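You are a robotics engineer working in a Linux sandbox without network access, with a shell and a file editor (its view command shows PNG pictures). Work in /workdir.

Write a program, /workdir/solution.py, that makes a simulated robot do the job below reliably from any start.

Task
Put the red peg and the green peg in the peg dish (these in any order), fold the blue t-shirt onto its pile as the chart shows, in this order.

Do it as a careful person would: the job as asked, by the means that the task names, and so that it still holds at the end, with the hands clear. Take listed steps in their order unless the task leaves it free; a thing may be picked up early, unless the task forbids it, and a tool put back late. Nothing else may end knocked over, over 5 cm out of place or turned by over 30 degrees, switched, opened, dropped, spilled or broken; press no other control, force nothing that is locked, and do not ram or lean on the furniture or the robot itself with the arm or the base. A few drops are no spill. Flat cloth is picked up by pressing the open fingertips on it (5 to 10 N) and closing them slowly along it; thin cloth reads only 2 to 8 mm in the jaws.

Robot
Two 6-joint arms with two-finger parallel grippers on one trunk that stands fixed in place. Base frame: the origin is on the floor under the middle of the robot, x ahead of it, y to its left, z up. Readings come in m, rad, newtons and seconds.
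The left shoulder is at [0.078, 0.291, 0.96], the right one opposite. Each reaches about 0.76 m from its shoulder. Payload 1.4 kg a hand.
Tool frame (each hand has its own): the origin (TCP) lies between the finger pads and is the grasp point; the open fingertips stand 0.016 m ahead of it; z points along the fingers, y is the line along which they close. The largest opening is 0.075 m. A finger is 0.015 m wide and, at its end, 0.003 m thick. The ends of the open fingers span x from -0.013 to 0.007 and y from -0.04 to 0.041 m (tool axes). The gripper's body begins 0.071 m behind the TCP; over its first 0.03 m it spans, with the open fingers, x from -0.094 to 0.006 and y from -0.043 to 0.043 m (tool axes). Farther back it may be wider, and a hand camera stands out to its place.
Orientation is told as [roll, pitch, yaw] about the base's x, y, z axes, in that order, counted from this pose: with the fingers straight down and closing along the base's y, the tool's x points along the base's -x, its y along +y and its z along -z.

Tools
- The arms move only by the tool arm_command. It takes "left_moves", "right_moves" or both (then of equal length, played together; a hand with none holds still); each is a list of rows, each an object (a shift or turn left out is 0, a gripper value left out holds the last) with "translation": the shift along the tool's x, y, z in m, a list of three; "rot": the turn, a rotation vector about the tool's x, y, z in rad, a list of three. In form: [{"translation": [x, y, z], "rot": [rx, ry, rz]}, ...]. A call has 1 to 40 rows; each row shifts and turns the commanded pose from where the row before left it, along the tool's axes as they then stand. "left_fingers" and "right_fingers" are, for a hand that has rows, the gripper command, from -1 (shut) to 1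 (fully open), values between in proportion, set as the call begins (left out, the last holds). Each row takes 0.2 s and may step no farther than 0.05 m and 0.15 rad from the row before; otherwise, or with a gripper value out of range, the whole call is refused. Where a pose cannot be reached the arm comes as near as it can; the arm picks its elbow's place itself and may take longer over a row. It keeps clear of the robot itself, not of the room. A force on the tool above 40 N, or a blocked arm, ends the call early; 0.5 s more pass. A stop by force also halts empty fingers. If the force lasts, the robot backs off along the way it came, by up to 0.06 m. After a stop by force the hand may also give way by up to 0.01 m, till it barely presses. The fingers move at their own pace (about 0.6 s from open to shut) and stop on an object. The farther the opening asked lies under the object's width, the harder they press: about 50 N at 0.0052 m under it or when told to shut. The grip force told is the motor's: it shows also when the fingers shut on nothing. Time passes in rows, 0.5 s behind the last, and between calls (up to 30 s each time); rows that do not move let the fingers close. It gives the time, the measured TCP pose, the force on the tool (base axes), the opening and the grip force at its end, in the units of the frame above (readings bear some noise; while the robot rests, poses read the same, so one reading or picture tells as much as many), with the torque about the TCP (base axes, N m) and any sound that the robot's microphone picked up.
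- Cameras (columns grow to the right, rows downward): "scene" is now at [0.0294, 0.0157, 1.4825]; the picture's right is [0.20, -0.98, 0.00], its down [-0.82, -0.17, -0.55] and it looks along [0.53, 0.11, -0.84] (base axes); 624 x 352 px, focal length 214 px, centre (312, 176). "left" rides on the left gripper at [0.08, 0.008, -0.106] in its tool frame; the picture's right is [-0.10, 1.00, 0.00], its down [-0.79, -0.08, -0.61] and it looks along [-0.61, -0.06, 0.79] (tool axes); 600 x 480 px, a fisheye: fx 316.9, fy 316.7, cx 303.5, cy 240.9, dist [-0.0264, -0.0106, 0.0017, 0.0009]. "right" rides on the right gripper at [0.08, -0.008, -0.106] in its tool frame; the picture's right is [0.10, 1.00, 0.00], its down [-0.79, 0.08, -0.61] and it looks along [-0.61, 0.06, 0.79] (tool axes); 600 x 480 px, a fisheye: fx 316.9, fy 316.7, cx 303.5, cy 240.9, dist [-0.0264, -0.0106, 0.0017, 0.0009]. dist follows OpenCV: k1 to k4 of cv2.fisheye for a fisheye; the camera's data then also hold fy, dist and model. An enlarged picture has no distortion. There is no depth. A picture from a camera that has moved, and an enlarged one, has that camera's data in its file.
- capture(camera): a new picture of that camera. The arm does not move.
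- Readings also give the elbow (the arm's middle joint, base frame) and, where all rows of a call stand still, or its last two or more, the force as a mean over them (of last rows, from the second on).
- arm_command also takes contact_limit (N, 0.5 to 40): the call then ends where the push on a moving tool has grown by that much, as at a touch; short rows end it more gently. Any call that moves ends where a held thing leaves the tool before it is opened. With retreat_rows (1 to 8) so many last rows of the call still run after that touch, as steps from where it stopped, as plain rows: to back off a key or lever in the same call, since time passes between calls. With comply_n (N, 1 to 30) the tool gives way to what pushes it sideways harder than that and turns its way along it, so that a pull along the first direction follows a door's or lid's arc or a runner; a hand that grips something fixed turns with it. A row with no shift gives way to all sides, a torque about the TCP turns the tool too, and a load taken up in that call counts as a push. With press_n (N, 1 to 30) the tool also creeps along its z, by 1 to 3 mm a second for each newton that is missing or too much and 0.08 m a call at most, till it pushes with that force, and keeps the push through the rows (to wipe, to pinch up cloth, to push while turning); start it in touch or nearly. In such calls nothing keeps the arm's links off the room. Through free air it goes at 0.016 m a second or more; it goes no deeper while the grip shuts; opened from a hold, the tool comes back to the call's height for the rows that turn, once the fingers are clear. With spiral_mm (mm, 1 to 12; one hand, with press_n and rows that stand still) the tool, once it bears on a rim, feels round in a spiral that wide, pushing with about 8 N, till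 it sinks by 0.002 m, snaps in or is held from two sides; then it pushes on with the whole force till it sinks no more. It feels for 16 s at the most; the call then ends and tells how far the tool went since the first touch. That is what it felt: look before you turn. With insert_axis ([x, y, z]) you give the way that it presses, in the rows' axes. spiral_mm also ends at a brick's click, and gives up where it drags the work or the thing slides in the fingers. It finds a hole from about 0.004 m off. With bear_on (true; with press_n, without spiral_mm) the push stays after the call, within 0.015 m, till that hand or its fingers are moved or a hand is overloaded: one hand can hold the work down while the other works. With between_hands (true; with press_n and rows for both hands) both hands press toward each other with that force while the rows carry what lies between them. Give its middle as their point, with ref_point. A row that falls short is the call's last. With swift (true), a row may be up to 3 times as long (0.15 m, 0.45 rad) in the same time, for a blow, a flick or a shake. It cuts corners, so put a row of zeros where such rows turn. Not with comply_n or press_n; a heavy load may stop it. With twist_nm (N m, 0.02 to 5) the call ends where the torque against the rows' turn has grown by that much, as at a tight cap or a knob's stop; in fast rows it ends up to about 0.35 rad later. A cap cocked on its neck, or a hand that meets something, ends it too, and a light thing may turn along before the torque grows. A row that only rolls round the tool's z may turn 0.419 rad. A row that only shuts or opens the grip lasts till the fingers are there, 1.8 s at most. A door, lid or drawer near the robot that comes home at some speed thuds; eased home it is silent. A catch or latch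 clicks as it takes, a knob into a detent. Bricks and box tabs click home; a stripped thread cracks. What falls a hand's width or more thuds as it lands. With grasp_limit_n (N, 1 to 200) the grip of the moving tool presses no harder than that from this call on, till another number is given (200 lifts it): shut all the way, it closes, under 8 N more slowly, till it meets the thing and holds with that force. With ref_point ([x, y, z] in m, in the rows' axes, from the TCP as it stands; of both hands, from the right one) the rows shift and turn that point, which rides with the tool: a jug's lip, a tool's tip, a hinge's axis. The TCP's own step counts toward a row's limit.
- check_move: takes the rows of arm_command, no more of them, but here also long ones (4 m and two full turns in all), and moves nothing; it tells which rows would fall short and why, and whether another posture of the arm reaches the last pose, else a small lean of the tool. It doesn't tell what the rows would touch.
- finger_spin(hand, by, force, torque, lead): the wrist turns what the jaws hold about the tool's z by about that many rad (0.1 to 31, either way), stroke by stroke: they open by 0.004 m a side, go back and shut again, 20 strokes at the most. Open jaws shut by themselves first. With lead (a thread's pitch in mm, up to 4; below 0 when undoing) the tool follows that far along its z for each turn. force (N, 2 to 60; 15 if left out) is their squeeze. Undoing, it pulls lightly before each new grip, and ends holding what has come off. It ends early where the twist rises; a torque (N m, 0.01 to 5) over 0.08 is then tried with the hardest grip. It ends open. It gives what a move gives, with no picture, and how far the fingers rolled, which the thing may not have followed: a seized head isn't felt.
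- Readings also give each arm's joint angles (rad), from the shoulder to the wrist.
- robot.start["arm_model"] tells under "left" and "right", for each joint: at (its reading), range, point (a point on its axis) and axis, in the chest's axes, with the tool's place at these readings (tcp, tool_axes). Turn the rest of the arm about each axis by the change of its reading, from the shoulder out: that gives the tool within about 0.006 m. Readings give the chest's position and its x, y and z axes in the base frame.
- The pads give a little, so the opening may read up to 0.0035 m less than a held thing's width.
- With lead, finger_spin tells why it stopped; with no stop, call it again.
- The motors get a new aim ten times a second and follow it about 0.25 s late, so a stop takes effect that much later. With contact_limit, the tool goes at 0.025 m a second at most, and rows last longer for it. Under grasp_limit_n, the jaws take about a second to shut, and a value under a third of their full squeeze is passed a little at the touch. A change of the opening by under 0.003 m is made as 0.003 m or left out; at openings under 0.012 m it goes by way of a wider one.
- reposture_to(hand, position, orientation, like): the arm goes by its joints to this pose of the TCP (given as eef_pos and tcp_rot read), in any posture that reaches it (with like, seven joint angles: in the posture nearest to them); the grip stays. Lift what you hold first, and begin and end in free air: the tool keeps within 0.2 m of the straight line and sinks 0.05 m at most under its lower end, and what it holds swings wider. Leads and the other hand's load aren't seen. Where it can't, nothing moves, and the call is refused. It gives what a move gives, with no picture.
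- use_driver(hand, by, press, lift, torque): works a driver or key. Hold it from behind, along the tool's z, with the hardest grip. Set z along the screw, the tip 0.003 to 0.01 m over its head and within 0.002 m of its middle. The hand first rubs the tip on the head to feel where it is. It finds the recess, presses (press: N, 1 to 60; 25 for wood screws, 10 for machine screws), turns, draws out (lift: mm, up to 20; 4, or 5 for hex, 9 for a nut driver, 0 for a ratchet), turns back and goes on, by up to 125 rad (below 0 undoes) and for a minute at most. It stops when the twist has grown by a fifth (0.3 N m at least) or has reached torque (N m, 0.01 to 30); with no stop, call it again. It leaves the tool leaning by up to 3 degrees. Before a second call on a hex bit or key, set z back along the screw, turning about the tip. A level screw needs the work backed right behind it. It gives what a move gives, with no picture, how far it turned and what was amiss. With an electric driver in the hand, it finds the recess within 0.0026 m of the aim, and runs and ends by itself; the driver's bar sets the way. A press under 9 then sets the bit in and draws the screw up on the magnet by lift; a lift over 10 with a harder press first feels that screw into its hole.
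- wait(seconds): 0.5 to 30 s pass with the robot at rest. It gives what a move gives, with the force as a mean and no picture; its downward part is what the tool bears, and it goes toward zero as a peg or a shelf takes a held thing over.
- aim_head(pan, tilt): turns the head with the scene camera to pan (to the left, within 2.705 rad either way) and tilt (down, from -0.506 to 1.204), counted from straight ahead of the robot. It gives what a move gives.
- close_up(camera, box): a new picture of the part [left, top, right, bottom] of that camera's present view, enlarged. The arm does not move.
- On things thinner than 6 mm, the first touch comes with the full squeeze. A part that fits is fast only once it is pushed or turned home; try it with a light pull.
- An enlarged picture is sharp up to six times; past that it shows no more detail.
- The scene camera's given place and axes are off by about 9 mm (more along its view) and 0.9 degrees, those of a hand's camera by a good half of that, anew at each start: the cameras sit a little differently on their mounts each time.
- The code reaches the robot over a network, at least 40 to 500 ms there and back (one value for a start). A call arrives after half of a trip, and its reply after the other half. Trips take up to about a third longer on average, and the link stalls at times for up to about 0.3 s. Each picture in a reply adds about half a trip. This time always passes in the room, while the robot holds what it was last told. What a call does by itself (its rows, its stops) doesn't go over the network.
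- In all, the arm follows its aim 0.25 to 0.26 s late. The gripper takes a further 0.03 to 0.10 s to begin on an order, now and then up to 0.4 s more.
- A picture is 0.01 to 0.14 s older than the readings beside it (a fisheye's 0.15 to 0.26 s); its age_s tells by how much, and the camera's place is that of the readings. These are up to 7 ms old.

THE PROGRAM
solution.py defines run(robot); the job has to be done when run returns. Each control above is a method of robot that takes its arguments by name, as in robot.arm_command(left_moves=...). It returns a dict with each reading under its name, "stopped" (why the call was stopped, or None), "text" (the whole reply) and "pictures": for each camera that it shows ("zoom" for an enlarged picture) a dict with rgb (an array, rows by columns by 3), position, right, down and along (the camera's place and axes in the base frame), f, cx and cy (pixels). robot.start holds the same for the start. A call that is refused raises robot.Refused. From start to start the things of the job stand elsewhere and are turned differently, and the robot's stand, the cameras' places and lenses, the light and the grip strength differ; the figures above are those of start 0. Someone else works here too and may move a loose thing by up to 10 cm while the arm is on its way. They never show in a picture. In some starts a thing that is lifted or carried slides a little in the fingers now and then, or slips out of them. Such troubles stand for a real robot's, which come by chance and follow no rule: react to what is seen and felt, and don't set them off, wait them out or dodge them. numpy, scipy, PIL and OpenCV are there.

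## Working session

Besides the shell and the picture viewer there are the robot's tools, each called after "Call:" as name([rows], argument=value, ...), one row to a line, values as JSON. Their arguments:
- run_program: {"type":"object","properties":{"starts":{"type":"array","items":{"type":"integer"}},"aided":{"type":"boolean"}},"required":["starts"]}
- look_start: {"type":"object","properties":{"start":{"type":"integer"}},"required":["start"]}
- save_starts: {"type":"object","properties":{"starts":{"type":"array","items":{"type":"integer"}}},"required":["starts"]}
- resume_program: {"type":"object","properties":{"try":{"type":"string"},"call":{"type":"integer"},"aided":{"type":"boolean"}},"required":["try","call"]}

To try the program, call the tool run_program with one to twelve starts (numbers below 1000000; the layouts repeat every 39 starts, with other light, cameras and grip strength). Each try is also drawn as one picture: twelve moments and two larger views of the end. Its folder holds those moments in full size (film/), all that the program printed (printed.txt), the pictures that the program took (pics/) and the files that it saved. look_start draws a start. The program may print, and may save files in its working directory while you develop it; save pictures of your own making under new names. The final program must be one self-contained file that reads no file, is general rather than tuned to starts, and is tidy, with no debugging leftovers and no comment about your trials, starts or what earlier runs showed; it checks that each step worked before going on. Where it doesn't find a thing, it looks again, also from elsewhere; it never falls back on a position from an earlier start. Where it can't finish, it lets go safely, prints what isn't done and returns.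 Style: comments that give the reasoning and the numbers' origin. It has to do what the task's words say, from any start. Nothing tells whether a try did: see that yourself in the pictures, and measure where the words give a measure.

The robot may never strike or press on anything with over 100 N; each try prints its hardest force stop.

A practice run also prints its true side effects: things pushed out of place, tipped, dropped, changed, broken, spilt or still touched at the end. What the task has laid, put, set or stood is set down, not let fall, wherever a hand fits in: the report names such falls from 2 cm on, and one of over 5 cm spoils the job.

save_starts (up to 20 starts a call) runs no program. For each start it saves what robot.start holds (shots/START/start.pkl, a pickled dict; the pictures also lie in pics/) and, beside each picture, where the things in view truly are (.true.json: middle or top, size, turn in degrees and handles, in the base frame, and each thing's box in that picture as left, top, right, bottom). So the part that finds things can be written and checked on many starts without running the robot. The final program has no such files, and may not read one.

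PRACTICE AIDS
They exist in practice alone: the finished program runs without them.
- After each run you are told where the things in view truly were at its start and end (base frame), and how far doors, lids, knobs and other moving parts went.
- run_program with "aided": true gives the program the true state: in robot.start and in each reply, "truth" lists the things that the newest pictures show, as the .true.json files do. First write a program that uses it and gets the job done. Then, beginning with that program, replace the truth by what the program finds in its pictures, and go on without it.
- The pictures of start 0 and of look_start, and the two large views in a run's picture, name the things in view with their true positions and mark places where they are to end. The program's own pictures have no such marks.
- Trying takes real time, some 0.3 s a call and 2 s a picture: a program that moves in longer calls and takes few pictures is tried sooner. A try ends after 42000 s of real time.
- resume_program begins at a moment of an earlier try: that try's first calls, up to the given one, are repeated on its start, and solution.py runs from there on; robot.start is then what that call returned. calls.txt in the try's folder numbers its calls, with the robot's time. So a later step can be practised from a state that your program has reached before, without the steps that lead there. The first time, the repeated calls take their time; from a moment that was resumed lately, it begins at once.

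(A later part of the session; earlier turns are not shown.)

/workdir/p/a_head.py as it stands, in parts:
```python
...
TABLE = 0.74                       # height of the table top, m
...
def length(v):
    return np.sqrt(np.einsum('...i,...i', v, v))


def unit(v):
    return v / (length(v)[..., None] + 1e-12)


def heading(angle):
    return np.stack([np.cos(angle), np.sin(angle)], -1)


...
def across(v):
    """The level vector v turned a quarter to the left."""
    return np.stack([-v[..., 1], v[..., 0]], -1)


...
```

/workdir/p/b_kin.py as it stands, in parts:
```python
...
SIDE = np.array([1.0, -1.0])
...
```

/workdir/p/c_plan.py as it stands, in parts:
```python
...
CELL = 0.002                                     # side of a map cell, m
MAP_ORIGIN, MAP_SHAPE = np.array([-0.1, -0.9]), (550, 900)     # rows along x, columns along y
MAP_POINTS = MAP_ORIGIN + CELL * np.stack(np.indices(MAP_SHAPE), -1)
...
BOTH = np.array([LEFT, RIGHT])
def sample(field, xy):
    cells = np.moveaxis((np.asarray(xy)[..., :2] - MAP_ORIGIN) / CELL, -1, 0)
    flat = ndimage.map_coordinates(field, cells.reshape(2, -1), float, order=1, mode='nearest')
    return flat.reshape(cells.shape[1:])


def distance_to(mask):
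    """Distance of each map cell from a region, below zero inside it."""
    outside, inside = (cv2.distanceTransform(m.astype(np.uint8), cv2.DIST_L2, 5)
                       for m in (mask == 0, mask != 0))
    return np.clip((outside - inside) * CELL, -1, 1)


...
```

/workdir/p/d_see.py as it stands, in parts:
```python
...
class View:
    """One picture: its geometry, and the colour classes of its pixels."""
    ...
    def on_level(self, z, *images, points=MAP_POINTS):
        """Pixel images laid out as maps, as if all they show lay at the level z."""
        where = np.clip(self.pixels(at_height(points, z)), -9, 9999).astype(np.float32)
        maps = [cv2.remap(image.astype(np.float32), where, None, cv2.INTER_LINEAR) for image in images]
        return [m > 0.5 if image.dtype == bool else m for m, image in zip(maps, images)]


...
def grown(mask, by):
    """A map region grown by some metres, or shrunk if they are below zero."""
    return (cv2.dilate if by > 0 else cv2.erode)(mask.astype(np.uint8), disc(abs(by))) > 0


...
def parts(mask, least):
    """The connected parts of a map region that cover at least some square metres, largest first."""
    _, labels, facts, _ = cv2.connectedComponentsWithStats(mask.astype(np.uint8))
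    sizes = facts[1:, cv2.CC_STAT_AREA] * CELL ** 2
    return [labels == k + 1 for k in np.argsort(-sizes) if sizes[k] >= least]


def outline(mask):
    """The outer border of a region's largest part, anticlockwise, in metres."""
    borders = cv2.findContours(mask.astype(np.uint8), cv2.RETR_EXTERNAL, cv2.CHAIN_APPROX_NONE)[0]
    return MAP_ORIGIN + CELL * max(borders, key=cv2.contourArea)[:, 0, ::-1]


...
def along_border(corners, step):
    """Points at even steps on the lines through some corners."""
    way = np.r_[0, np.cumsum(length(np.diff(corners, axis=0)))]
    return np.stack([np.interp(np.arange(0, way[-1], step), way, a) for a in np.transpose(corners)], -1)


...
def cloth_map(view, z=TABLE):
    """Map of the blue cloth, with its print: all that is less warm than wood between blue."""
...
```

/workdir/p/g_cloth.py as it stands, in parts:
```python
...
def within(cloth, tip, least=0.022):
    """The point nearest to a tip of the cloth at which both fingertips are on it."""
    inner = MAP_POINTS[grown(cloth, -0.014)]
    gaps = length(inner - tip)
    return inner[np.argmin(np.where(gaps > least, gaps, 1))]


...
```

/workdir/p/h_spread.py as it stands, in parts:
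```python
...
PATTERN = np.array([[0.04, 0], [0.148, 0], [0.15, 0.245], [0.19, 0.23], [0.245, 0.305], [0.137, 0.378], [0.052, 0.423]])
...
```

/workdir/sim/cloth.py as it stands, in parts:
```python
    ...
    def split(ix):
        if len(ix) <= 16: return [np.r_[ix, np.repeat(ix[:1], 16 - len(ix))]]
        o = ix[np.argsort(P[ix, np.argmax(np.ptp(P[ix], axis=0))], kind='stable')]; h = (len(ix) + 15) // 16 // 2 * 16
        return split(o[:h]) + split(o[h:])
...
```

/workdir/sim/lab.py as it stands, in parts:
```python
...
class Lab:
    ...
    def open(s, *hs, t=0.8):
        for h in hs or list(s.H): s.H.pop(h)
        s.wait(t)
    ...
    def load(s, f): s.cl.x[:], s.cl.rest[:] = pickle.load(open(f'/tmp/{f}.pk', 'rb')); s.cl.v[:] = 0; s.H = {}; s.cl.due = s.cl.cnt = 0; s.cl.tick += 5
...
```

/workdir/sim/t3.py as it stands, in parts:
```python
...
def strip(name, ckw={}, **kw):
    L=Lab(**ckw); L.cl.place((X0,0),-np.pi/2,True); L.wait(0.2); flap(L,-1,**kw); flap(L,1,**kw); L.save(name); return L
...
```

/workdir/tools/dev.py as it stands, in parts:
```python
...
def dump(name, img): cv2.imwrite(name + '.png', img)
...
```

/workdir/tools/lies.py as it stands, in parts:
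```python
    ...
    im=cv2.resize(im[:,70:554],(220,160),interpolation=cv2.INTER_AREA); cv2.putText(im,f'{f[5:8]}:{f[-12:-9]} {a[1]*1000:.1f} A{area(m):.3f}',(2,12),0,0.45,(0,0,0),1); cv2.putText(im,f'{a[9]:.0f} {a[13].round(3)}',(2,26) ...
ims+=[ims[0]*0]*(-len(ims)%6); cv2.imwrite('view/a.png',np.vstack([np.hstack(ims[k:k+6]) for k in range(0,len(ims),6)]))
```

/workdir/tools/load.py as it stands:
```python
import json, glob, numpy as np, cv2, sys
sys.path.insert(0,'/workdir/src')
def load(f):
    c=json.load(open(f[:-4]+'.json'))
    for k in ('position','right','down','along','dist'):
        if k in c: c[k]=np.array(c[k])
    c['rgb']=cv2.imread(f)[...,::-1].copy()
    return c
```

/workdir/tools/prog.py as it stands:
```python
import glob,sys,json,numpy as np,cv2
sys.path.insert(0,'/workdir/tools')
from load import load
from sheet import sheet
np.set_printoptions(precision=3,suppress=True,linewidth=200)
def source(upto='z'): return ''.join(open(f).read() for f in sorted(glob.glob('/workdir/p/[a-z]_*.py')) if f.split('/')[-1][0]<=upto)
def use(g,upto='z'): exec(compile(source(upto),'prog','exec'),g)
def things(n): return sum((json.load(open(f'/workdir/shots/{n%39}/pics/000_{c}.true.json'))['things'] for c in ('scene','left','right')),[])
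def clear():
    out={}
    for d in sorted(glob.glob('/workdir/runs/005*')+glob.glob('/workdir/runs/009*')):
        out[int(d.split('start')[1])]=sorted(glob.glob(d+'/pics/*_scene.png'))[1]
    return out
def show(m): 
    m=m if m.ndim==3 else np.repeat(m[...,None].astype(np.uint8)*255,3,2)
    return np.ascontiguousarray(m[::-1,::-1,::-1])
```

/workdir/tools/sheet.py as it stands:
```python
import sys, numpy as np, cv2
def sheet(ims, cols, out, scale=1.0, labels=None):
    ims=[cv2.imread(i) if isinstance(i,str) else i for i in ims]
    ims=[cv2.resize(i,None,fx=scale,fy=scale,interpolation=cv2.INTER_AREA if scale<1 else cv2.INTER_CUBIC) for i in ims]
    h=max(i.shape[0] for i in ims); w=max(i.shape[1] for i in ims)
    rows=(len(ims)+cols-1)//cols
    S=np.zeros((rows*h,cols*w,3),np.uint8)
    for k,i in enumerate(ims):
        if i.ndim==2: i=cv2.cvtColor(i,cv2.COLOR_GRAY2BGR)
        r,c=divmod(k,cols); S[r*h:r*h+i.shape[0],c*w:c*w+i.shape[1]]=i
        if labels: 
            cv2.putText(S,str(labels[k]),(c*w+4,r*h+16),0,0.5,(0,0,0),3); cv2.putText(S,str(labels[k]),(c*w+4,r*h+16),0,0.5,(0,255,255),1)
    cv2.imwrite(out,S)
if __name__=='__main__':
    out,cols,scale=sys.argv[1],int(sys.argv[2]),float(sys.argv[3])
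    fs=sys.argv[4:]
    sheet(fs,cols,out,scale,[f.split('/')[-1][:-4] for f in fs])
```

View /workdir/runs/027_start19/film/11_307s.png

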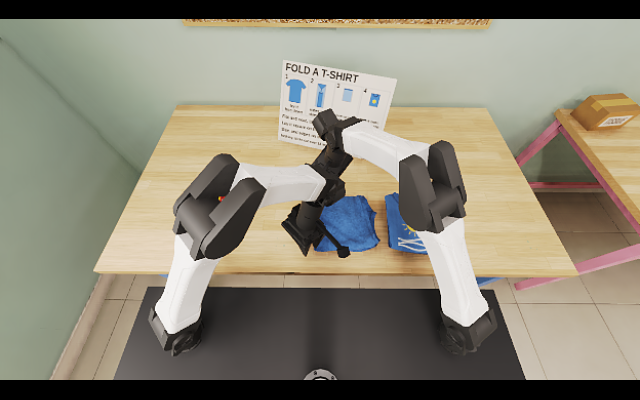

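```bash
cd /workdir; cat > tools/data.py <<'E'
import glob,re,ast,numpy as np
def looks(pattern='runs/028_start*'):
    """every zoom with a TRUE line: dict(run,file,tag,true,tips,before notes)"""
    out=[]
    for d in sorted(glob.glob('/workdir/'+pattern)):
        z=sorted(glob.glob(d+'/pics/*_zoom.png')); k=-1; notes=[]; scenes=sorted(glob.glob(d+'/pics/*_scene.png'))
        for l in open(d+'/log.txt'):
            if re.match(r' *\d+ t=.* close_up',l): k+=1
            elif l.startswith('   # TRUE ') and 'own_corners' in l:
                m=re.match(r"   # TRUE (.*?) (\{.*\}) tips \[(.*?)\] \[(.*?)\]",l)
                if k<len(z): out.append(dict(run=d.split('/')[-1],file=z[k],scene=[s for s in scenes if s<z[k]][-1],tag=m[1],true=ast.literal_eval(m[2]),tips=np.array([m[3].split(),m[4].split()],float),notes=notes[-6:]))
            elif l.startswith('   # ') and 'lag' not in l and 'fault' not in l: notes.append(l[5:].strip())
    return out
E
cat > /tmp/h.py <<'E'
import sys; sys.path.insert(0,'/workdir/tools')
from data import *
np.set_printoptions(precision=2,suppress=True,linewidth=200)
for e in looks():
    if e['tag']!='hung': continue
    n=[x for x in e['notes'] if x.startswith('hung')][-1].split()
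    C=np.array(e['true']['own_corners']+[e['true']['neck']]); T=e['tips']; held=[h for h in (0,1) if T[h,0]>0.2]
    z=T[held,2].mean()
    who=[f"{'LR'[h]}:{['hemA','hemB','slvB','slvA','neck'][np.argmin(np.linalg.norm(C-T[h],axis=1))]} {np.linalg.norm(C-T[h],axis=1).min():.2f}" for h in held]
    lo=C[np.argmin(C[:,2])]
    print(e['run'][9:].ljust(3),e['file'][-12:-9],'meas',n[1].ljust(5),'med',n[3].ljust(5),'spread',n[-1].ljust(6),'drops',z-C[:,2],'curl %.3f'%(lo[0]-T[held,0].mean()),'along %.2f'%((lo[1]-T[1,1])/(T[0,1]-T[1,1])),*who)
E
python /tmp/h.py
```

```text
10  055 meas 0.282 med 0.17  spread 0.0    drops [0.31 0.3  0.13 0.18 0.  ] curl 0.032 along 0.81 L:neck 0.01
10  068 meas 0.254 med 0.144 spread 0.3835 drops [ 0.02  0.24  0.18  0.14 -0.  ] curl -0.036 along 0.35 L:neck 0.01 R:hemA 0.03
10  085 meas 0.394 med 0.362 spread 0.2692 drops [ 0.01 -0.    0.35  0.29  0.39] curl 0.007 along 0.30 L:hemB 0.01 R:hemA 0.02
10  103 meas 0.478 med 0.358 spread 0.2433 drops [ 0.42  0.34 -0.01  0.17  0.  ] curl -0.062 along 0.02 L:slvB 0.03 R:neck 0.04
10  120 meas 0.426 med 0.39  spread 0.2442 drops [ 0.03 -0.01  0.34  0.38  0.44] curl 0.019 along 0.70 L:hemB 0.01 R:hemA 0.03
10  140 meas 0.558 med 0.55  spread 0.0    drops [ 0.35  0.47  0.47 -0.    0.25] curl -0.062 along 0.82 L:slvA 0.01
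10  154 meas 0.29  med 0.174 spread 0.5068 drops [ 0.16  0.02  0.3  -0.01  0.21] curl -0.014 along 0.28 L:slvA 0.01 R:hemB 0.02
10  171 meas 0.382 med 0.31  spread 0.3477 drops [ 0.26  0.01 -0.01  0.44  0.24] curl 0.020 along 0.56 L:slvB 0.02 R:hemB 0.02
10  188 meas 0.346 med 0.276 spread 0.2753 drops [0.13 0.33 0.32 0.09 0.06] curl -0.008 along 0.05 L:neck 0.06 R:hemA 0.14
10  204 meas 0.302 med 0.278 spread 0.2864 drops [0.11 0.02 0.28 0.19 0.3 ] curl -0.001 along 0.29 L:hemB 0.04 R:hemA 0.13
10  220 meas 0.394 med 0.314 spread 0.2863 drops [0.29 0.01 0.06 0.42 0.2 ] curl -0.015 along 0.50 L:hemB 0.05 R:slvB 0.07
10  237 meas 0.41  med 0.302 spread 0.2257 drops [0.06 0.31 0.4  0.02 0.19] curl -0.030 along 0.36 L:hemA 0.08 R:slvA 0.04
13  096 meas 0.282 med 0.23  spread 0.0    drops [0.32 0.3  0.14 0.21 0.01] curl 0.047 along 0.82 L:neck 0.01
13  108 meas 0.206 med 0.134 spread 0.3586 drops [0.1  0.14 0.16 0.21 0.01] curl 0.016 along 0.72 L:neck 0.01 R:hemA 0.10
13  125 meas 0.398 med 0.272 spread 0.3798 drops [ 0.1   0.14  0.36 -0.01  0.23] curl -0.024 along 0.23 L:slvA 0.02 R:hemA 0.12
13  142 meas 0.486 med 0.362 spread 0.2048 drops [ 0.39  0.33 -0.01  0.26  0.05] curl -0.069 along 0.89 L:neck 0.05 R:slvB 0.02
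13  159 meas 0.49  med 0.45  spread 0.1904 drops [0.01 0.05 0.36 0.34 0.39] curl -0.019 along 0.34 L:hemA 0.02 R:hemB 0.06
13  175 meas 0.494 med 0.406 spread 0.0    drops [0.27 0.02 0.28 0.44 0.37] curl -0.097 along 0.09 R:hemB 0.02
13  188 meas 0.286 med 0.134 spread 0.3964 drops [0.23 0.01 0.21 0.11 0.06] curl -0.065 along 0.32 L:neck 0.07 R:hemB 0.02
13  204 meas 0.414 med 0.37  spread 0.3231 drops [ 0.37  0.32 -0.02  0.1  -0.  ] curl -0.006 along 0.89 L:neck 0.07 R:slvB 0.02
13  225 meas 0.426 med 0.338 spread 0.2764 drops [ 0.27  0.   -0.02  0.43  0.23] curl -0.001 along 0.26 L:hemB 0.01 R:slvB 0.02
13  245 meas 0.434 med 0.294 spread 0.3359 drops [0.03 0.22 0.39 0.02 0.19] curl -0.035 along 0.52 L:hemA 0.05 R:slvA 0.03
13  259 meas 0.386 med 0.138 spread 0.0    drops [0.01 0.12 0.36 0.28 0.33] curl 0.073 along 0.90 L:hemA 0.02
13  270 meas 0.302 med 0.146 spread 0.418  drops [ 0.01  0.12 -0.01  0.23  0.15] curl -0.073 along 0.55 L:hemA 0.03 R:slvB 0.04
2   055 meas 0.566 med 0.566 spread 0.0    drops [0.29 0.45 0.44 0.04 0.22] curl -0.056 along 1.08 L:slvA 0.05
2   070 meas 0.294 med 0.202 spread 0.4515 drops [0.16 0.   0.29 0.04 0.21] curl -0.012 along 0.29 L:slvA 0.06 R:hemB 0.02
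2   089 meas 0.482 med 0.278 spread 0.3615 drops [0.27 0.01 0.02 0.41 0.25] curl -0.050 along 0.57 L:slvB 0.02 R:hemB 0.01
2   109 meas 0.446 med 0.274 spread 0.3527 drops [-0.01  0.24  0.42  0.03  0.23] curl -0.041 along 0.53 L:slvA 0.03 R:hemA 0.01
2   130 meas 0.402 med 0.264 spread 0.3646 drops [0.23 0.02 0.07 0.36 0.13] curl -0.041 along 0.70 L:slvB 0.08 R:hemB 0.02
2   145 meas 0.278 med 0.238 spread 0.0    drops [0.39 0.31 0.08 0.24 0.02] curl 0.001 along 0.94 L:neck 0.03
2   157 meas 0.174 med 0.118 spread 0.4214 drops [0.   0.01 0.09 0.22 0.03] curl 0.040 along 0.57 L:neck 0.03 R:hemA 0.02
2   173 meas 0.398 med 0.258 spread 0.3523 drops [-0.01  0.03  0.36  0.    0.25] curl -0.033 along 0.21 L:slvA 0.02 R:hemA 0.02
2   189 meas 0.498 med 0.406 spread 0.2055 drops [ 0.46  0.33 -0.01  0.31  0.05] curl -0.038 along 0.65 L:neck 0.06 R:slvB 0.02
2   208 meas 0.378 med 0.26  spread 0.2898 drops [ 0.22  0.08 -0.01  0.4   0.19] curl -0.015 along 0.25 L:hemB 0.08 R:slvB 0.07
2   222 meas 0.554 med 0.4   spread 0.0    drops [0.32 0.45 0.36 0.04 0.13] curl -0.075 along 0.13 R:slvA 0.05
2   236 meas 0.294 med 0.122 spread 0.4601 drops [0.18 0.05 0.28 0.05 0.14] curl -0.027 along 0.58 L:hemB 0.05 R:slvA 0.05
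24  054 meas 0.506 med 0.482 spread 0.0    drops [0.36 0.34 0.16 0.22 0.02] curl -0.045 along 0.83 L:neck 0.02
24  072 meas 0.238 med 0.136 spread 0.4577 drops [0.01 0.23 0.16 0.18 0.03] curl -0.025 along 0.40 L:neck 0.03 R:hemA 0.01
24  091 meas 0.45  med 0.402 spread 0.2859 drops [-0.   -0.01  0.3   0.32  0.4 ] curl -0.034 along 0.52 L:hemB 0.02 R:hemA 0.01
24  110 meas 0.434 med 0.32  spread 0.2647 drops [-0.    0.26  0.41  0.04  0.16] curl -0.035 along 0.80 L:slvA 0.04 R:hemA 0.03
30  053 meas 0.374 med 0.242 spread 0.0    drops [0.34 0.33 0.17 0.22 0.02] curl -0.005 along 0.80 L:neck 0.03
30  066 meas 0.25  med 0.162 spread 0.4221 drops [0.01 0.23 0.2  0.16 0.04] curl -0.015 along 0.27 L:neck 0.04 R:hemA 0.03
30  084 meas 0.43  med 0.402 spread 0.2847 drops [-0.01  0.01  0.35  0.31  0.4 ] curl 0.000 along 0.37 L:hemB 0.02 R:hemA 0.02
30  120 meas 0.39  med 0.29  spread 0.3952 drops [-0.02  0.24  0.34  0.13  0.08] curl -0.043 along 0.86 L:neck 0.08 R:hemA 0.03
5   051 meas 0.562 med 0.56  spread 0.0    drops [0.29 0.45 0.45 0.   0.23] curl -0.040 along 1.08 L:slvA 0.02
5   066 meas 0.294 med 0.212 spread 0.4258 drops [ 0.19  0.02  0.29 -0.    0.21] curl -0.004 along 0.30 L:slvA 0.02 R:hemB 0.03
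5   085 meas 0.498 med 0.324 spread 0.3384 drops [0.27 0.   0.   0.43 0.25] curl -0.033 along 0.56 L:slvB 0.02 R:hemB 0.03
5   105 meas 0.426 med 0.294 spread 0.3498 drops [-0.    0.26  0.38  0.06  0.13] curl -0.034 along 0.82 L:slvA 0.09 R:hemA 0.02
5   123 meas 0.474 med 0.334 spread 0.3605 drops [ 0.24  0.07 -0.01  0.42  0.24] curl -0.020 along 0.50 L:slvB 0.01 R:hemB 0.06
5   139 meas 0.482 med 0.126 spread 0.0    drops [0.37 0.28 0.04 0.19 0.01] curl -0.071 along 0.90 L:neck 0.01
5   153 meas 0.126 med 0.106 spread 0.4491 drops [0.02 0.06 0.01 0.16 0.  ] curl 0.045 along 0.59 L:neck 0.01 R:hemA 0.04
5   169 meas 0.502 med 0.294 spread 0.3414 drops [0.01 0.24 0.43 0.01 0.25] curl -0.044 along 0.48 L:slvA 0.01 R:hemA 0.03
5   187 meas 0.35  med 0.278 spread 0.3526 drops [ 0.    0.1   0.36 -0.    0.21] curl -0.003 along 0.28 L:slvA 0.02 R:hemA 0.01
5   205 meas 0.45  med 0.248 spread 0.4026 drops [0.   0.09 0.02 0.31 0.25] curl -0.105 along 0.33 L:slvB 0.02 R:hemA 0.01
5   222 meas 0.45  med 0.316 spread 0.3837 drops [ 0.07  0.08 -0.01  0.37  0.23] curl -0.056 along 0.29 L:slvB 0.01 R:hemA 0.08
5   236 meas 0.362 med 0.082 spread 0.0    drops [0.05 0.07 0.33 0.32 0.4 ] curl 0.004 along 0.25 R:hemA 0.06
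8   065 meas 0.53  med 0.422 spread 0.0    drops [0.15 0.32 0.36 0.02 0.18] curl -0.030 along 0.95 L:slvA 0.08
8   088 meas 0.294 med 0.162 spread 0.3708 drops [ 0.14  0.01  0.27 -0.03  0.17] curl -0.005 along 0.36 L:slvA 0.09 R:hemB 0.02
8   106 meas 0.494 med 0.322 spread 0.3461 drops [ 0.25  0.02 -0.03  0.4   0.22] curl -0.034 along 0.51 L:slvB 0.04 R:hemB 0.02
8   127 meas 0.41  med 0.286 spread 0.389  drops [0.05 0.21 0.33 0.04 0.1 ] curl -0.051 along 0.74 L:slvA 0.07 R:hemA 0.06
8   146 meas 0.478 med 0.27  spread 0.3769 drops [ 0.2   0.06 -0.04  0.35  0.15] curl -0.071 along 0.62 L:slvB 0.07 R:hemB 0.07
8   160 meas 0.314 med 0.07  spread 0.0    drops [0.01 0.03 0.29 0.27 0.36] curl -0.024 along 0.08 R:hemA 0.02
8   172 meas 0.266 med 0.114 spread 0.3894 drops [-0.    0.02  0.03  0.24  0.09] curl -0.024 along 0.37 L:slvB 0.05 R:hemA 0.01
8   188 meas 0.45  med 0.41  spread 0.3669 drops [ 0.33  0.3  -0.02 -0.01  0.  ] curl -0.028 along 0.19 L:slvB 0.08 R:slvA 0.02
8   205 meas 0.45  med 0.398 spread 0.2549 drops [-0.    0.    0.31  0.33  0.39] curl 0.034 along 0.69 L:hemB 0.02 R:hemA 0.02
8   226 meas 0.506 med 0.374 spread 0.3005 drops [-0.01  0.25  0.35  0.02  0.12] curl -0.090 along 0.86 L:slvA 0.02 R:hemA 0.01
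8   244 meas 0.554 med 0.47  spread 0.0    drops [0.01 0.27 0.47 0.3  0.37] curl -0.025 along -0.01 R:hemA 0.01
8   258 meas 0.31  med 0.146 spread 0.4301 drops [ 0.    0.12 -0.03  0.2   0.08] curl -0.084 along 0.41 L:slvB 0.03 R:hemA 0.01
9   058 meas 0.358 med 0.17  spread 0.0    drops [ 0.32  0.3   0.13  0.17 -0.02] curl 0.008 along 0.86 L:neck 0.03
9   072 meas 0.198 med 0.158 spread 0.4047 drops [ 0.1   0.17  0.15  0.19 -0.01] curl 0.037 along 0.71 L:neck 0.02 R:hemA 0.10
9   090 meas 0.47  med 0.26  spread 0.377  drops [ 0.07  0.18  0.38 -0.01  0.23] curl -0.034 along 0.36 L:slvA 0.03 R:hemA 0.09
9   108 meas 0.382 med 0.296 spread 0.3643 drops [ 0.07  0.04  0.37 -0.03  0.22] curl -0.016 along 0.32 L:slvA 0.03 R:hemB 0.04
9   125 meas 0.506 med 0.41  spread 0.2002 drops [0.42 0.34 0.   0.28 0.03] curl -0.068 along 0.98 L:neck 0.03 R:slvB 0.01
9   141 meas 0.466 med 0.366 spread 0.0    drops [-0.02  0.13  0.34  0.29  0.32] curl 0.034 along 0.88 L:hemA 0.02
9   154 meas 0.326 med 0.162 spread 0.4155 drops [-0.    0.13  0.07  0.26  0.13] curl -0.048 along 0.63 L:hemA 0.01 R:slvB 0.07
9   171 meas 0.386 med 0.366 spread 0.38   drops [ 0.31  0.27  0.03 -0.03  0.04] curl -0.032 along 0.82 L:slvA 0.03 R:slvB 0.06
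9   187 meas 0.446 med 0.41  spread 0.266  drops [-0.03 -0.01  0.35  0.32  0.39] curl 0.012 along 0.55 L:hemA 0.03 R:hemB 0.01
9   208 meas 0.49  med 0.376 spread 0.27   drops [ 0.28  0.01 -0.02  0.42  0.2 ] curl -0.032 along 0.59 L:slvB 0.03 R:hemB 0.05
9   223 meas 0.314 med 0.16  spread 0.0    drops [ 0.09 -0.01  0.23  0.2   0.24] curl -0.046 along 0.08 R:hemB 0.02
9   236 meas 0.218 med 0.164 spread 0.3254 drops [ 0.1  -0.01  0.07  0.23  0.1 ] curl 0.021 along 0.17 L:slvB 0.10 R:hemB 0.03
```

```bash
cd /workdir; cat > /tmp/s.py <<'E'
import sys,pickle; sys.path.insert(0,'/workdir/tools')
from data import *
from prog import *
note=lambda *a:None
use(globals(),'h')
D=[]
for e in looks('runs/028_start*')+looks('runs/012_start*')+looks('runs/02[3-7]_start*'):
    if e['tag']!='seen' or e['true']['lies_open'] is None: continue
    v=View(load(e['file'])); c=cloth_map(v,TABLE+0.003)
    ctr=np.array(e['true']['centre'][:2])
    # remove pile: the part nearest the true centre
    ps=parts(c&(length(MAP_POINTS)<0.95),0.004)
    if not ps: continue
    c=min(ps,key=lambda p: length(MAP_POINTS[p].mean(0)-ctr))
    rgb=np.dstack(v.on_level(TABLE+0.003,*np.moveaxis(v.rgb,-1,0))).astype(np.uint8)
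    dark=v.on_level(TABLE+0.003,(v.light<np.log(75))&~v.blue)[0]
    e.update(cloth=np.packbits(c),rgb=rgb[130:420,260:640],dark=np.packbits(dark)); D.append(e)
pickle.dump(D,open('/tmp/seen.pkl','wb')); print(len(D))
E
python /tmp/s.py
```

```text
Traceback (most recent call last):
  File "/tmp/s.py", line 10, in <module>
    ctr=np.array(e['true']['centre'][:2])
                 ~~~~~~~~~^^^^^^^^^^
KeyError: 'centre'
```

```bash
cd /workdir; sed -i "s/ctr=np.array(e\['true'\]\['centre'\]\[:2\])/ctr=np.mean(e['true']['own_corners'],0)[:2]/" /tmp/s.py; python /tmp/s.py; cat > /tmp/t.py <<'E'
import sys,pickle,time; sys.path.insert(0,'/workdir/tools')
from prog import *
note=lambda *a:None
use(globals(),'h')
D=pickle.load(open('/tmp/seen.pkl','rb'))
def un(b): return np.unpackbits(b)[:550*900].reshape(MAP_SHAPE)>0
def match(cloth,edge,angles):
    """edge: points with cloth on the left; returns misfit, origin, angle"""
    normals=-across(unit(np.gradient(edge,axis=0)))
    field=distance_to(cloth)
    probes=np.vstack([edge+d*normals for d in (-0.012,0,0.012)]); want=np.repeat([-0.012,0,0.012],len(edge))
    border=outline(cloth)[::2]
    best=(9,)
    for a in angles:
        R=np.array([heading(a),across(heading(a))])
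        err=np.minimum(np.abs(sample(field,border[:,None]+probes@R)-want),0.015)
        m=np.sqrt((err**2).mean(1)); k=np.argmin(m)
        if m[k]<best[0]: best=(m[k],border[k],a)
    return best
S=along_border(np.array([[0.15,0.2],*PATTERN[2:6],[0.09,0.403]]),0.01)-PATTERN[4]
tiles=[]
for i,e in enumerate(D):
    c=un(e['cloth']); t=time.time()
    fits=[match(c,S if s>0 else (S*[1,-1])[::-1],np.radians(np.arange(-180,180,6))) for s in (1,-1)]
    k=int(np.argmin([f[0] for f in fits])); s=(1,-1)[k]; m,o,a=fits[k]
    R=np.array([heading(a),across(heading(a))])
    at=lambda p:o+((np.array(p)-PATTERN[4])*[1,s])@R
    C=np.array(e['true']['own_corners'])[:,:2]; neck=np.array(e['true']['neck'][:2])
    e['fit']=(m,fits[1-k][0],length(C[2:]-at([0.218,0.268])).min(),length(neck-at([0,0.41])),np.degrees(a))
    img=np.ascontiguousarray(e['rgb'][::-1,::-1,::-1])
    px=lambda p:tuple(int(x) for x in (379-((p[1]-MAP_ORIGIN[1])/CELL-260),289-((p[0]-MAP_ORIGIN[0])/CELL-130)))
    for p in S+PATTERN[4]: cv2.circle(img,px(at(p)),1,(0,0,255),-1)
    for p,col in zip([*C,neck],[(0,255,0)]*2+[(255,0,255)]*2+[(255,255,255)]): cv2.circle(img,px(p),3,col,-1)
    cv2.putText(img,f"{i} {m*1000:.1f}/{fits[1-k][0]*1000:.1f}",(60,40),0,0.8,(0,0,0),2)
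    tiles.append(cv2.resize(img[15:265,40:340],None,fx=0.56,fy=0.56,interpolation=cv2.INTER_AREA))
    print(i,e['run'],e['file'][-12:-9],np.array(e['fit']),round(time.time()-t,2))
while len(tiles)%8: tiles.append(0*tiles[0])
rows=[np.hstack(tiles[k:k+8]) for k in range(0,len(tiles),8)]
for j in range(0,len(rows),7): cv2.imwrite(f'view/t{j//7}.png',np.vstack(rows[j:j+7]))
E
python /tmp/t.py | awk '{print}' | sort -k4,4 | head -150 > /tmp/t.out; wc -l /tmp/t.out; ls view/t*.png
```

```text
165
150 /tmp/t.out
view/t0.png
view/t1.png
view/t2.png
```

View /workdir/view/t0.png

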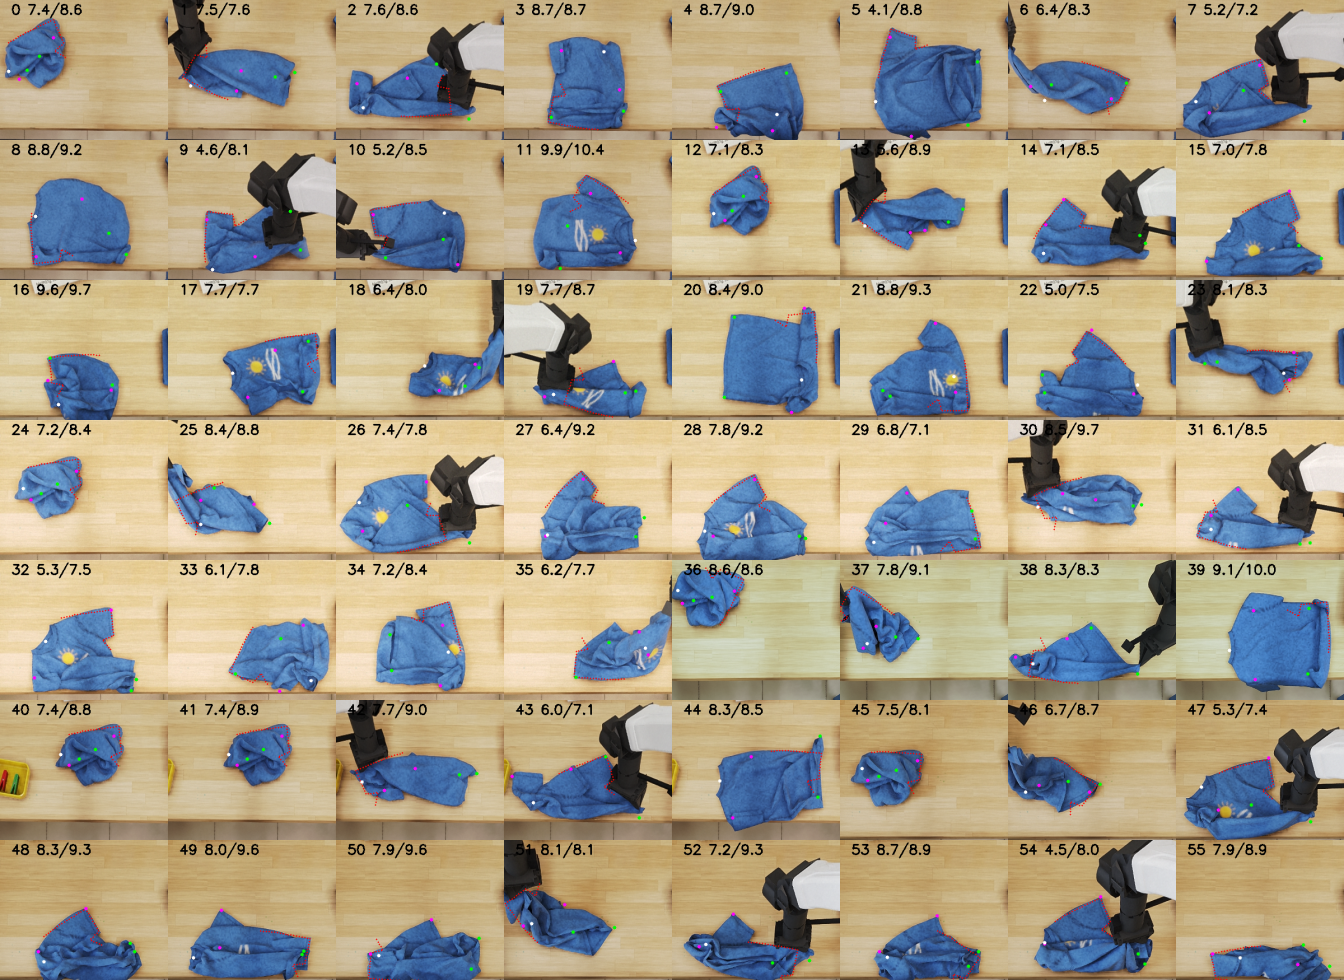

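```bash
cd /workdir; grep -h "# lie\|# box\|TRUE\|# hover\|# hung" runs/027_start19/log.txt | cut -c1-330 | head -30; cat > /tmp/g.py <<'E'
import sys,pickle,time; sys.path.insert(0,'/workdir/tools')
from prog import *
note=lambda *a:None
use(globals(),'h')
D=pickle.load(open('/tmp/seen.pkl','rb'))
def un(b): return np.unpackbits(b)[:550*900].reshape(MAP_SHAPE)>0
tiles=[]
for i,e in enumerate(D):
    held=[h for h in BOTH if e['tips'][h,0]>0.2]
    if len(held)!=1 or e['tips'][held[0],0]>0.34 or not e['run'].startswith('028'): continue
    h=held[0]; c=un(e['cloth']); v=View(load(e['file']))
    border=outline(grown(grown(c,-0.007),0.007)); w=border@unit(np.array([1,0.3*SIDE[h]])); k=np.argmax(ndimage.uniform_filter1d(w,5,mode='wrap')); tip=border[k]
    way=unit(e['tips'][h,:2]-tip); inward=-SIDE[h]*across(way)*-1
    inward*=np.sign(inward@(MAP_POINTS[c].mean(0)-tip))
    pts=tip+np.linspace(0.08,0.15,8)[:,None,None]*way+np.linspace(0.015,0.035,5)[:,None]*inward
    warm,light=v.on_level(TABLE,v.warmth,v.light,points=pts)
    bare=((warm>0.12)&(light>np.log(70))).mean(); cl=(sample(c.astype(float),pts)>0.5).mean()
    C=np.array(e['true']['own_corners'])[:,:2]; typ=np.argmin(length(C-tip)); ht=np.argmin(length(C-e['tips'][h,:2]))
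    img=np.ascontiguousarray(e['rgb'][::-1,::-1,::-1])
    px=lambda p:tuple(int(x) for x in (379-((p[1]-MAP_ORIGIN[1])/CELL-260),289-((p[0]-MAP_ORIGIN[0])/CELL-130)))
    for p in pts.reshape(-1,2): cv2.circle(img,px(p),1,(0,0,255),-1)
    way_along=np.r_[0,np.cumsum(length(np.diff(np.roll(border,-k,0)[::int(-SIDE[h])][::3],axis=0)))]
    sh=np.roll(border,-k,0)[::int(-SIDE[h])][::3][np.searchsorted(way_along,0.16)]
    cv2.circle(img,px(within(c,sh)),5,(0,255,255),2)
    for p,col in zip([*C,e['true']['neck'][:2]],[(0,255,0)]*2+[(255,0,255)]*2+[(255,255,255)]): cv2.circle(img,px(p),3,col,-1)
    cv2.putText(img,f"{i} bare {bare:.2f} cl {cl:.2f}",(60,40),0,0.7,(0,0,0),2)
    tiles.append(cv2.resize(img[15:265,40:340],None,fx=0.74,fy=0.74,interpolation=cv2.INTER_AREA))
    print(i,'tip',['hem','hem','slv','slv'][typ],'holder',['hem','hem','slv','slv'][ht],round(bare,2),round(cl,2))
while len(tiles)%6: tiles.append(0*tiles[0])
cv2.imwrite('view/a.png',np.vstack([np.hstack(tiles[k:k+6]) for k in range(0,len(tiles),6)]))
E
python /tmp/g.py
```

```text
   # TRUE seen {'own_corners': [[0.491, 0.173, 0.742], [0.277, 0.215, 0.749], [0.31, -0.132, 0.745], [0.551, -0.153, 0.744]], 'neck': [0.301, -0.215, 0.742], 'lies_open': 0.74, 'top_z': 0.769, 'size': None, 'centre': [0.348, -0.023, 0.745], 'yaw': None} tips [0.163 0.474 1.024] [ 0.162 -0.474  1.022]
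   # lie: misfit 0.0043 area 0.1127 flat True hem 0 turn -6.5031 straight 0.38 folds [0.113 0.096] neat True
   # hover 0 [0.443 0.163] closing -6.5031 tilt 0.0
   # hover 1 [ 0.409 -0.196] closing 173.4969 tilt 0.0
   # hung 0.37 median 0.254 low quarter 0.25 sun 40 spread 0.3653
   # TRUE hung {'own_corners': [[0.675, 0.246, 1.082], [0.648, 0.24, 0.865], [0.647, -0.099, 0.792], [0.723, -0.076, 0.99]], 'neck': [0.709, -0.159, 1.035], 'lies_open': 0.15, 'top_z': 1.125, 'size': None, 'centre': [0.67, 0.022, 0.994], 'yaw': None} tips [0.663 0.235 1.114] [ 0.685 -0.13   1.111]
   # TRUE laid {'own_corners': [[0.318, 0.223, 0.748], [0.519, 0.232, 0.742], [0.616, -0.099, 0.743], [0.443, -0.107, 0.753]], 'neck': [0.382, -0.194, 0.742], 'lies_open': 0.73, 'top_z': 0.78, 'size': None, 'centre': [0.407, 0.002, 0.746], 'yaw': None} tips [0.289 0.206 0.763] [ 0.308 -0.16   0.764]
   # TRUE seen {'own_corners': [[0.321, 0.223, 0.747], [0.519, 0.232, 0.742], [0.616, -0.099, 0.743], [0.443, -0.107, 0.753]], 'neck': [0.384, -0.195, 0.742], 'lies_open': 0.75, 'top_z': 0.772, 'size': None, 'centre': [0.407, 0.002, 0.745], 'yaw': None} tips [0.163 0.473 1.028] [ 0.16  -0.469  1.031]
   # lie: misfit 0.0044 area 0.1133 flat True hem 0 turn 0.5443 straight 0.38 folds [0.114 0.098] neat True
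   # TRUE seen {'own_corners': [[0.321, 0.223, 0.747], [0.519, 0.232, 0.742], [0.616, -0.099, 0.743], [0.443, -0.107, 0.753]], 'neck': [0.384, -0.195, 0.742], 'lies_open': 0.75, 'top_z': 0.772, 'size': None, 'centre': [0.407, 0.002, 0.745], 'yaw': None} tips [0.163 0.473 1.028] [ 0.16  -0.469  1.031]
   # lie: misfit 0.0044 area 0.1134 flat True hem 0 turn 0.5443 straight 0.38 folds [0.114 0.098] neat True
   # hover 0 [0.528 0.208] closing 0.5443 tilt 0.0
   # hover 1 [ 0.602 -0.102] closing 146.1668 tilt 0.45
   # TRUE folded {'own_corners': [[0.334, 0.228, 0.747], [0.449, 0.233, 0.768], [0.419, -0.08, 0.768], [0.449, -0.104, 0.752]], 'neck': [0.389, -0.191, 0.742], 'lies_open': 0.54, 'top_z': 0.791, 'size': None, 'centre': [0.391, 0.005, 0.749], 'yaw': None} tips [0.454 0.209 0.763] [ 0.408 -0.093  0.763]
   # TRUE seen {'own_corners': [[0.335, 0.228, 0.747], [0.432, 0.231, 0.75], [0.374, -0.083, 0.772], [0.449, -0.104, 0.75]], 'neck': [0.389, -0.191, 0.742], 'lies_open': 0.54, 'top_z': 0.779, 'size': None, 'centre': [0.39, 0.005, 0.748], 'yaw': None} tips [0.165 0.471 1.027] [ 0.162 -0.469  1.028]
   # box [0.396 0.017] -88.8827 size 0.1902 0.4236 fill 0.9958 widths [0.191 0.195 0.189 0.185 0.183]
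   # hover 1 [0.314 0.212] closing 128.7688 tilt 0.45
   # hover 0 [0.471 0.214] closing 60.0138 tilt 0.15
   # TRUE folded {'own_corners': [[0.343, -0.107, 0.782], [0.456, -0.133, 0.783], [0.374, -0.087, 0.762], [0.454, -0.098, 0.745]], 'neck': [0.394, -0.183, 0.742], 'lies_open': 0.27, 'top_z': 0.798, 'size': None, 'centre': [0.394, -0.07, 0.753], 'yaw': None} tips [ 0.476 -0.129  0.773] [ 0.321 -0.12   0.777]
   # TRUE seen {'own_corners': [[0.364, -0.18, 0.753], [0.478, -0.166, 0.756], [0.379, -0.091, 0.759], [0.454, -0.098, 0.746]], 'neck': [0.394, -0.185, 0.742], 'lies_open': 0.29, 'top_z': 0.78, 'size': None, 'centre': [0.398, -0.074, 0.752], 'yaw': None} tips [0.166 0.472 1.025] [ 0.161 -0.472  1.028]
   # box [ 0.408 -0.083] -83.7261 size 0.2053 0.2043 fill 0.9956 widths [0.203 0.202 0.209 0.21  0.198]
   # hover 0 [ 0.314 -0.218] closing -6.4458 tilt 0.4778
   # hover 1 [ 0.295 -0.389] closing -0.7162 tilt 0.0
   # hover 0 [ 0.317 -0.011] closing 115.0996 tilt 0.375
   # hover 1 [0.486 0.01 ] closing 99.9572 tilt 0.375
   # TRUE seen {'own_corners': [[0.36, -0.177, 0.752], [0.477, -0.167, 0.756], [0.379, -0.089, 0.76], [0.454, -0.098, 0.746]], 'neck': [0.392, -0.183, 0.742], 'lies_open': 0.29, 'top_z': 0.776, 'size': None, 'centre': [0.399, -0.072, 0.752], 'yaw': None} tips [0.163 0.474 1.03 ] [ 0.166 -0.473  1.032]
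   # box [ 0.408 -0.081] -86.0179 size 0.2049 0.208 fill 0.9947 widths [0.202 0.204 0.208 0.208 0.201]
   # hover 0 [ 0.314 -0.218] closing -6.4458 tilt 0.4778
   # hover 1 [ 0.295 -0.388] closing -0.7162 tilt 0.0
   # hover 0 [0.319 0.002] closing 112.8078 tilt 0.375
2 tip hem holder hem 0.0 0.62
7 tip slv holder hem 0.35 0.18
9 tip hem holder hem 0.0 0.2
10 tip slv holder hem 0.05 0.52
14 tip slv holder hem 0.08 0.92
19 tip slv holder slv 0.2 0.8
26 tip slv holder hem 0.68 0.08
31 tip slv holder hem 0.68 0.22
38 tip hem holder hem 0.0 1.0
43 tip hem holder hem 0.0 0.48
47 tip slv holder hem 0.57 0.15
52 tip slv holder hem 0.62 0.32
54 tip slv holder hem 0.22 0.28
59 tip slv holder hem 0.98 0.02
64 tip slv holder slv 0.0 1.0
71 tip slv holder hem 0.4 0.55
76 tip slv holder slv 0.0 1.0
```

View /workdir/view/a.png

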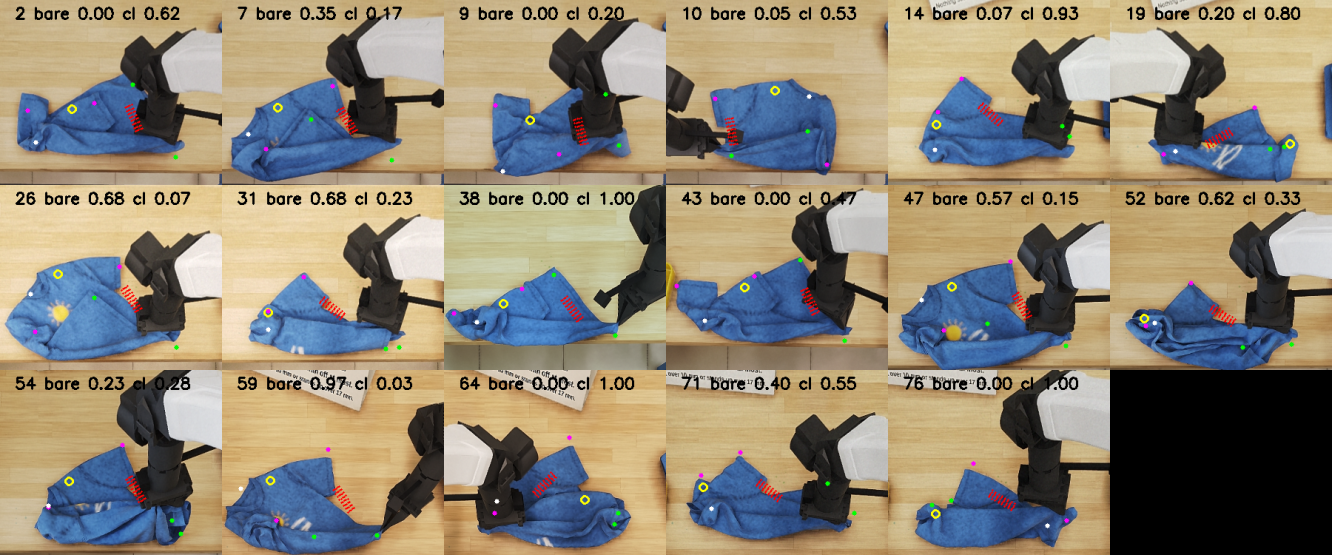

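```bash
cd /workdir; grep -h "!! " runs/028_start*/log.txt | sed 's/[0-9.]\+/N/g' | sort | uniq -c | sort -rn | head -20 | cut -c1-260; sed -n '/ 71 t=/,/ 92 t=/p' runs/028_start30/log.txt | grep -v "lag mm" | cut -c1-230 | head -90; grep -h "fault" runs/028_start*/log.txt | awk '$NF>0.006' | sort | uniq -c | sort -k5,5 -rn | head -20
```

```text
      6       !! left hand out of reach, approached as far as the arm can: row N (row N: the arm would meet the other arm; short by N m and N rad)
      5       !! right hand out of reach, approached as far as the arm can: row N (row N: the arm would meet the robot's body; short by N m and N rad)
      5       !! right hand out of reach, approached as far as the arm can: row N (row N: the arm would meet the other arm; short by N m and N rad)
      4       !! the right forearm leant on something, up to N N
      4       !! left hand out of reach, approached as far as the arm can: row N (row N: the arm would meet the robot's body; short by N m and N rad)
      1       !! the left forearm leant on something, up to N N
 71 t=None cpu 0.0 real 4 close_up camera=scene box=[167, 9, 475, 183]
   # TRUE hung {'own_corners': [[0.557, -0.183, 1.227], [0.549, 0.121, 1.2], [0.566, 0.137, 0.861], [0.5, -0.118, 0.907]], 'neck': [0.551, -0.06, 0.816], 'lies_open': 0.12, 'top_z': 1.227, 'size': None, 'centre': [0.538, -0.023, 1
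   # lead fault 0.0022
 72 t=92.8 cpu 0.0 real 53 arm_command left_moves=6 right_moves=6 swift=True
      l p=[0.278 0.181 1.236] F=[2.3, 1.8, 2.7] w=0.0029
      r p=[0.528 0.175 1.221] F=[1.3, 3.2, 2.2] w=0.0036
   # lead fault 0.0048
 73 t=95.1 cpu 0.1 real 70 arm_command left_moves=13 right_moves=13 swift=True
      l p=[ 0.28  -0.016  1.045] F=[-0.1, 4.9, -2.9] w=0.0029
      r p=[ 0.545 -0.06   1.016] F=[6.8, 4.0, 3.5] w=0.0036
      !! left hand out of reach, approached as far as the arm can: row 7 (row 7: the arm would meet the other arm; short by 0.048 m and 0.122 rad)
 74 t=95.9 cpu 0.0 real 19 reposture_to hand=left position=[0.2796, -0.0163, 1.0446] orientation=[-0.463, -0.62, 0.995]
 75 t=96.7 cpu 0.0 real 24 reposture_to hand=right position=[0.5448, -0.0604, 1.0138] orientation=[-0.426, -0.061, 2.514]
 76 t=97.7 cpu 0.0 real 53 arm_command left_moves=12 right_moves=12
      l p=[ 0.283 -0.05   1.026] F=[0.6, 3.0, -1.8] w=0.0029
      r p=[ 0.547 -0.089  0.991] F=[4.2, 2.2, 1.1] w=0.0036
      !! left hand out of reach, approached as far as the arm can: row 2 (row 2: the arm would meet the other arm; short by 0.016 m and 0.035 rad)
 77 t=98.5 cpu 0.0 real 49 reposture_to hand=left position=[0.2826, -0.0498, 1.0258] orientation=[-0.524, -0.683, 0.995]
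 78 t=99.3 cpu 0.0 real 40 reposture_to hand=right position=[0.546, -0.09, 0.9914] orientation=[-0.405, -0.121, 2.461]
 79 t=101.9 cpu 0.1 real 125 arm_command left_moves=10 right_moves=10
      l p=[ 0.29  -0.209  0.811] F=[-2.0, 4.5, 1.4] w=0.0029
      r p=[ 0.547 -0.219  0.805] F=[2.1, 0.8, 1.4] w=0.0036
   # lead fault 0.001
 80 t=103.3 cpu 0.0 real 56 arm_command left_moves=10 right_moves=10 swift=True
      l p=[ 0.285 -0.21   0.805] F=[-1.3, 6.0, 1.3] w=0.0029
      r p=[ 0.543 -0.216  0.798] F=[-3.3, -0.6, 1.3] w=0.0036
      !! left hand out of reach, approached as far as the arm can: row 4 (row 4: the arm would meet the robot's body; short by 0.003 m and 0.175 rad)
 81 t=104.1 cpu 0.0 real 30 reposture_to hand=left position=[0.2847, -0.21, 0.8052] orientation=[-0.544, -0.306, 0.035]
 82 t=104.9 cpu 0.0 real 27 reposture_to hand=right position=[0.5431, -0.2155, 0.7982] orientation=[-0.045, -0.091, 2.222]
 83 t=105.9 cpu 0.0 real 35 arm_command left_moves=6 right_moves=6
      l p=[ 0.289 -0.211  0.806] F=[0.5, -0.3, 1.3] w=0.0029
      r p=[ 0.541 -0.216  0.796] F=[-4.4, -0.4, 0.8] w=0.0036
      !! left hand out of reach, approached as far as the arm can: row 2 (row 2: the arm would meet the robot's body; short by 0.007 m and 0.122 rad)
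 84 t=106.7 cpu 0.0 real 27 reposture_to hand=left position=[0.2888, -0.2111, 0.8064] orientation=[-0.555, -0.352, -0.033]
 85 t=107.5 cpu 0.0 real 25 reposture_to hand=right position=[0.5414, -0.2164, 0.7957] orientation=[-0.037, -0.098, 2.22]
 86 t=108.3 cpu 0.0 real 24 arm_command left_moves=6 right_moves=6
      l p=[ 0.292 -0.211  0.806] F=[0.6, -2.2, 0.6] w=0.0029
      r p=[ 0.54  -0.217  0.796] F=[-3.5, -0.5, 0.1] w=0.0036
      !! left hand out of reach, approached as far as the arm can: row 1 (row 1: the arm would meet the robot's body; short by 0.002 m and 0.052 rad)
 87 t=109.1 cpu 0.0 real 23 reposture_to hand=left position=[0.2922, -0.2113, 0.8056] orientation=[-0.553, -0.395, -0.075]
 88 t=109.8 cpu 0.0 real 22 reposture_to hand=right position=[0.5404, -0.2167, 0.7958] orientation=[-0.033, -0.099, 2.218]
 89 t=111.0 cpu 0.0 real 30 arm_command left_moves=3 left_fingers=0.07 right_moves=3 right_fingers=0.07
      l p=[ 0.292 -0.212  0.806] F=[-0.3, 0.1, -0.3] w=0.0398
      r p=[ 0.54  -0.216  0.796] F=[-0.6, 1.1, -0.1] w=0.0396
   # lead fault 0.0037
 90 t=112.2 cpu 0.0 real 21 arm_command left_moves=3 right_moves=3
      l p=[ 0.295 -0.21   0.849] F=[-0.4, -0.3, -2.4] w=0.0398
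      r p=[ 0.54  -0.216  0.843] F=[2.5, 0.3, -1.1] w=0.0396
   # transit fault -0.0
 91 t=115.4 cpu 0.0 real 8 arm_command left_moves=12 right_moves=12 swift=True
      l p=[0.162 0.473 1.041] F=[0.7, 1.6, 1.4] w=0.0398
      r p=[ 0.16 -0.47  1.04] F=[0.2, -0.7, -0.1] w=0.0396
 92 t=None cpu 0.0 real 1 close_up camera=scene box=[173, 121, 462, 277]
      1    # lead fault 0.0201
      1    # press fault 0.0072
```

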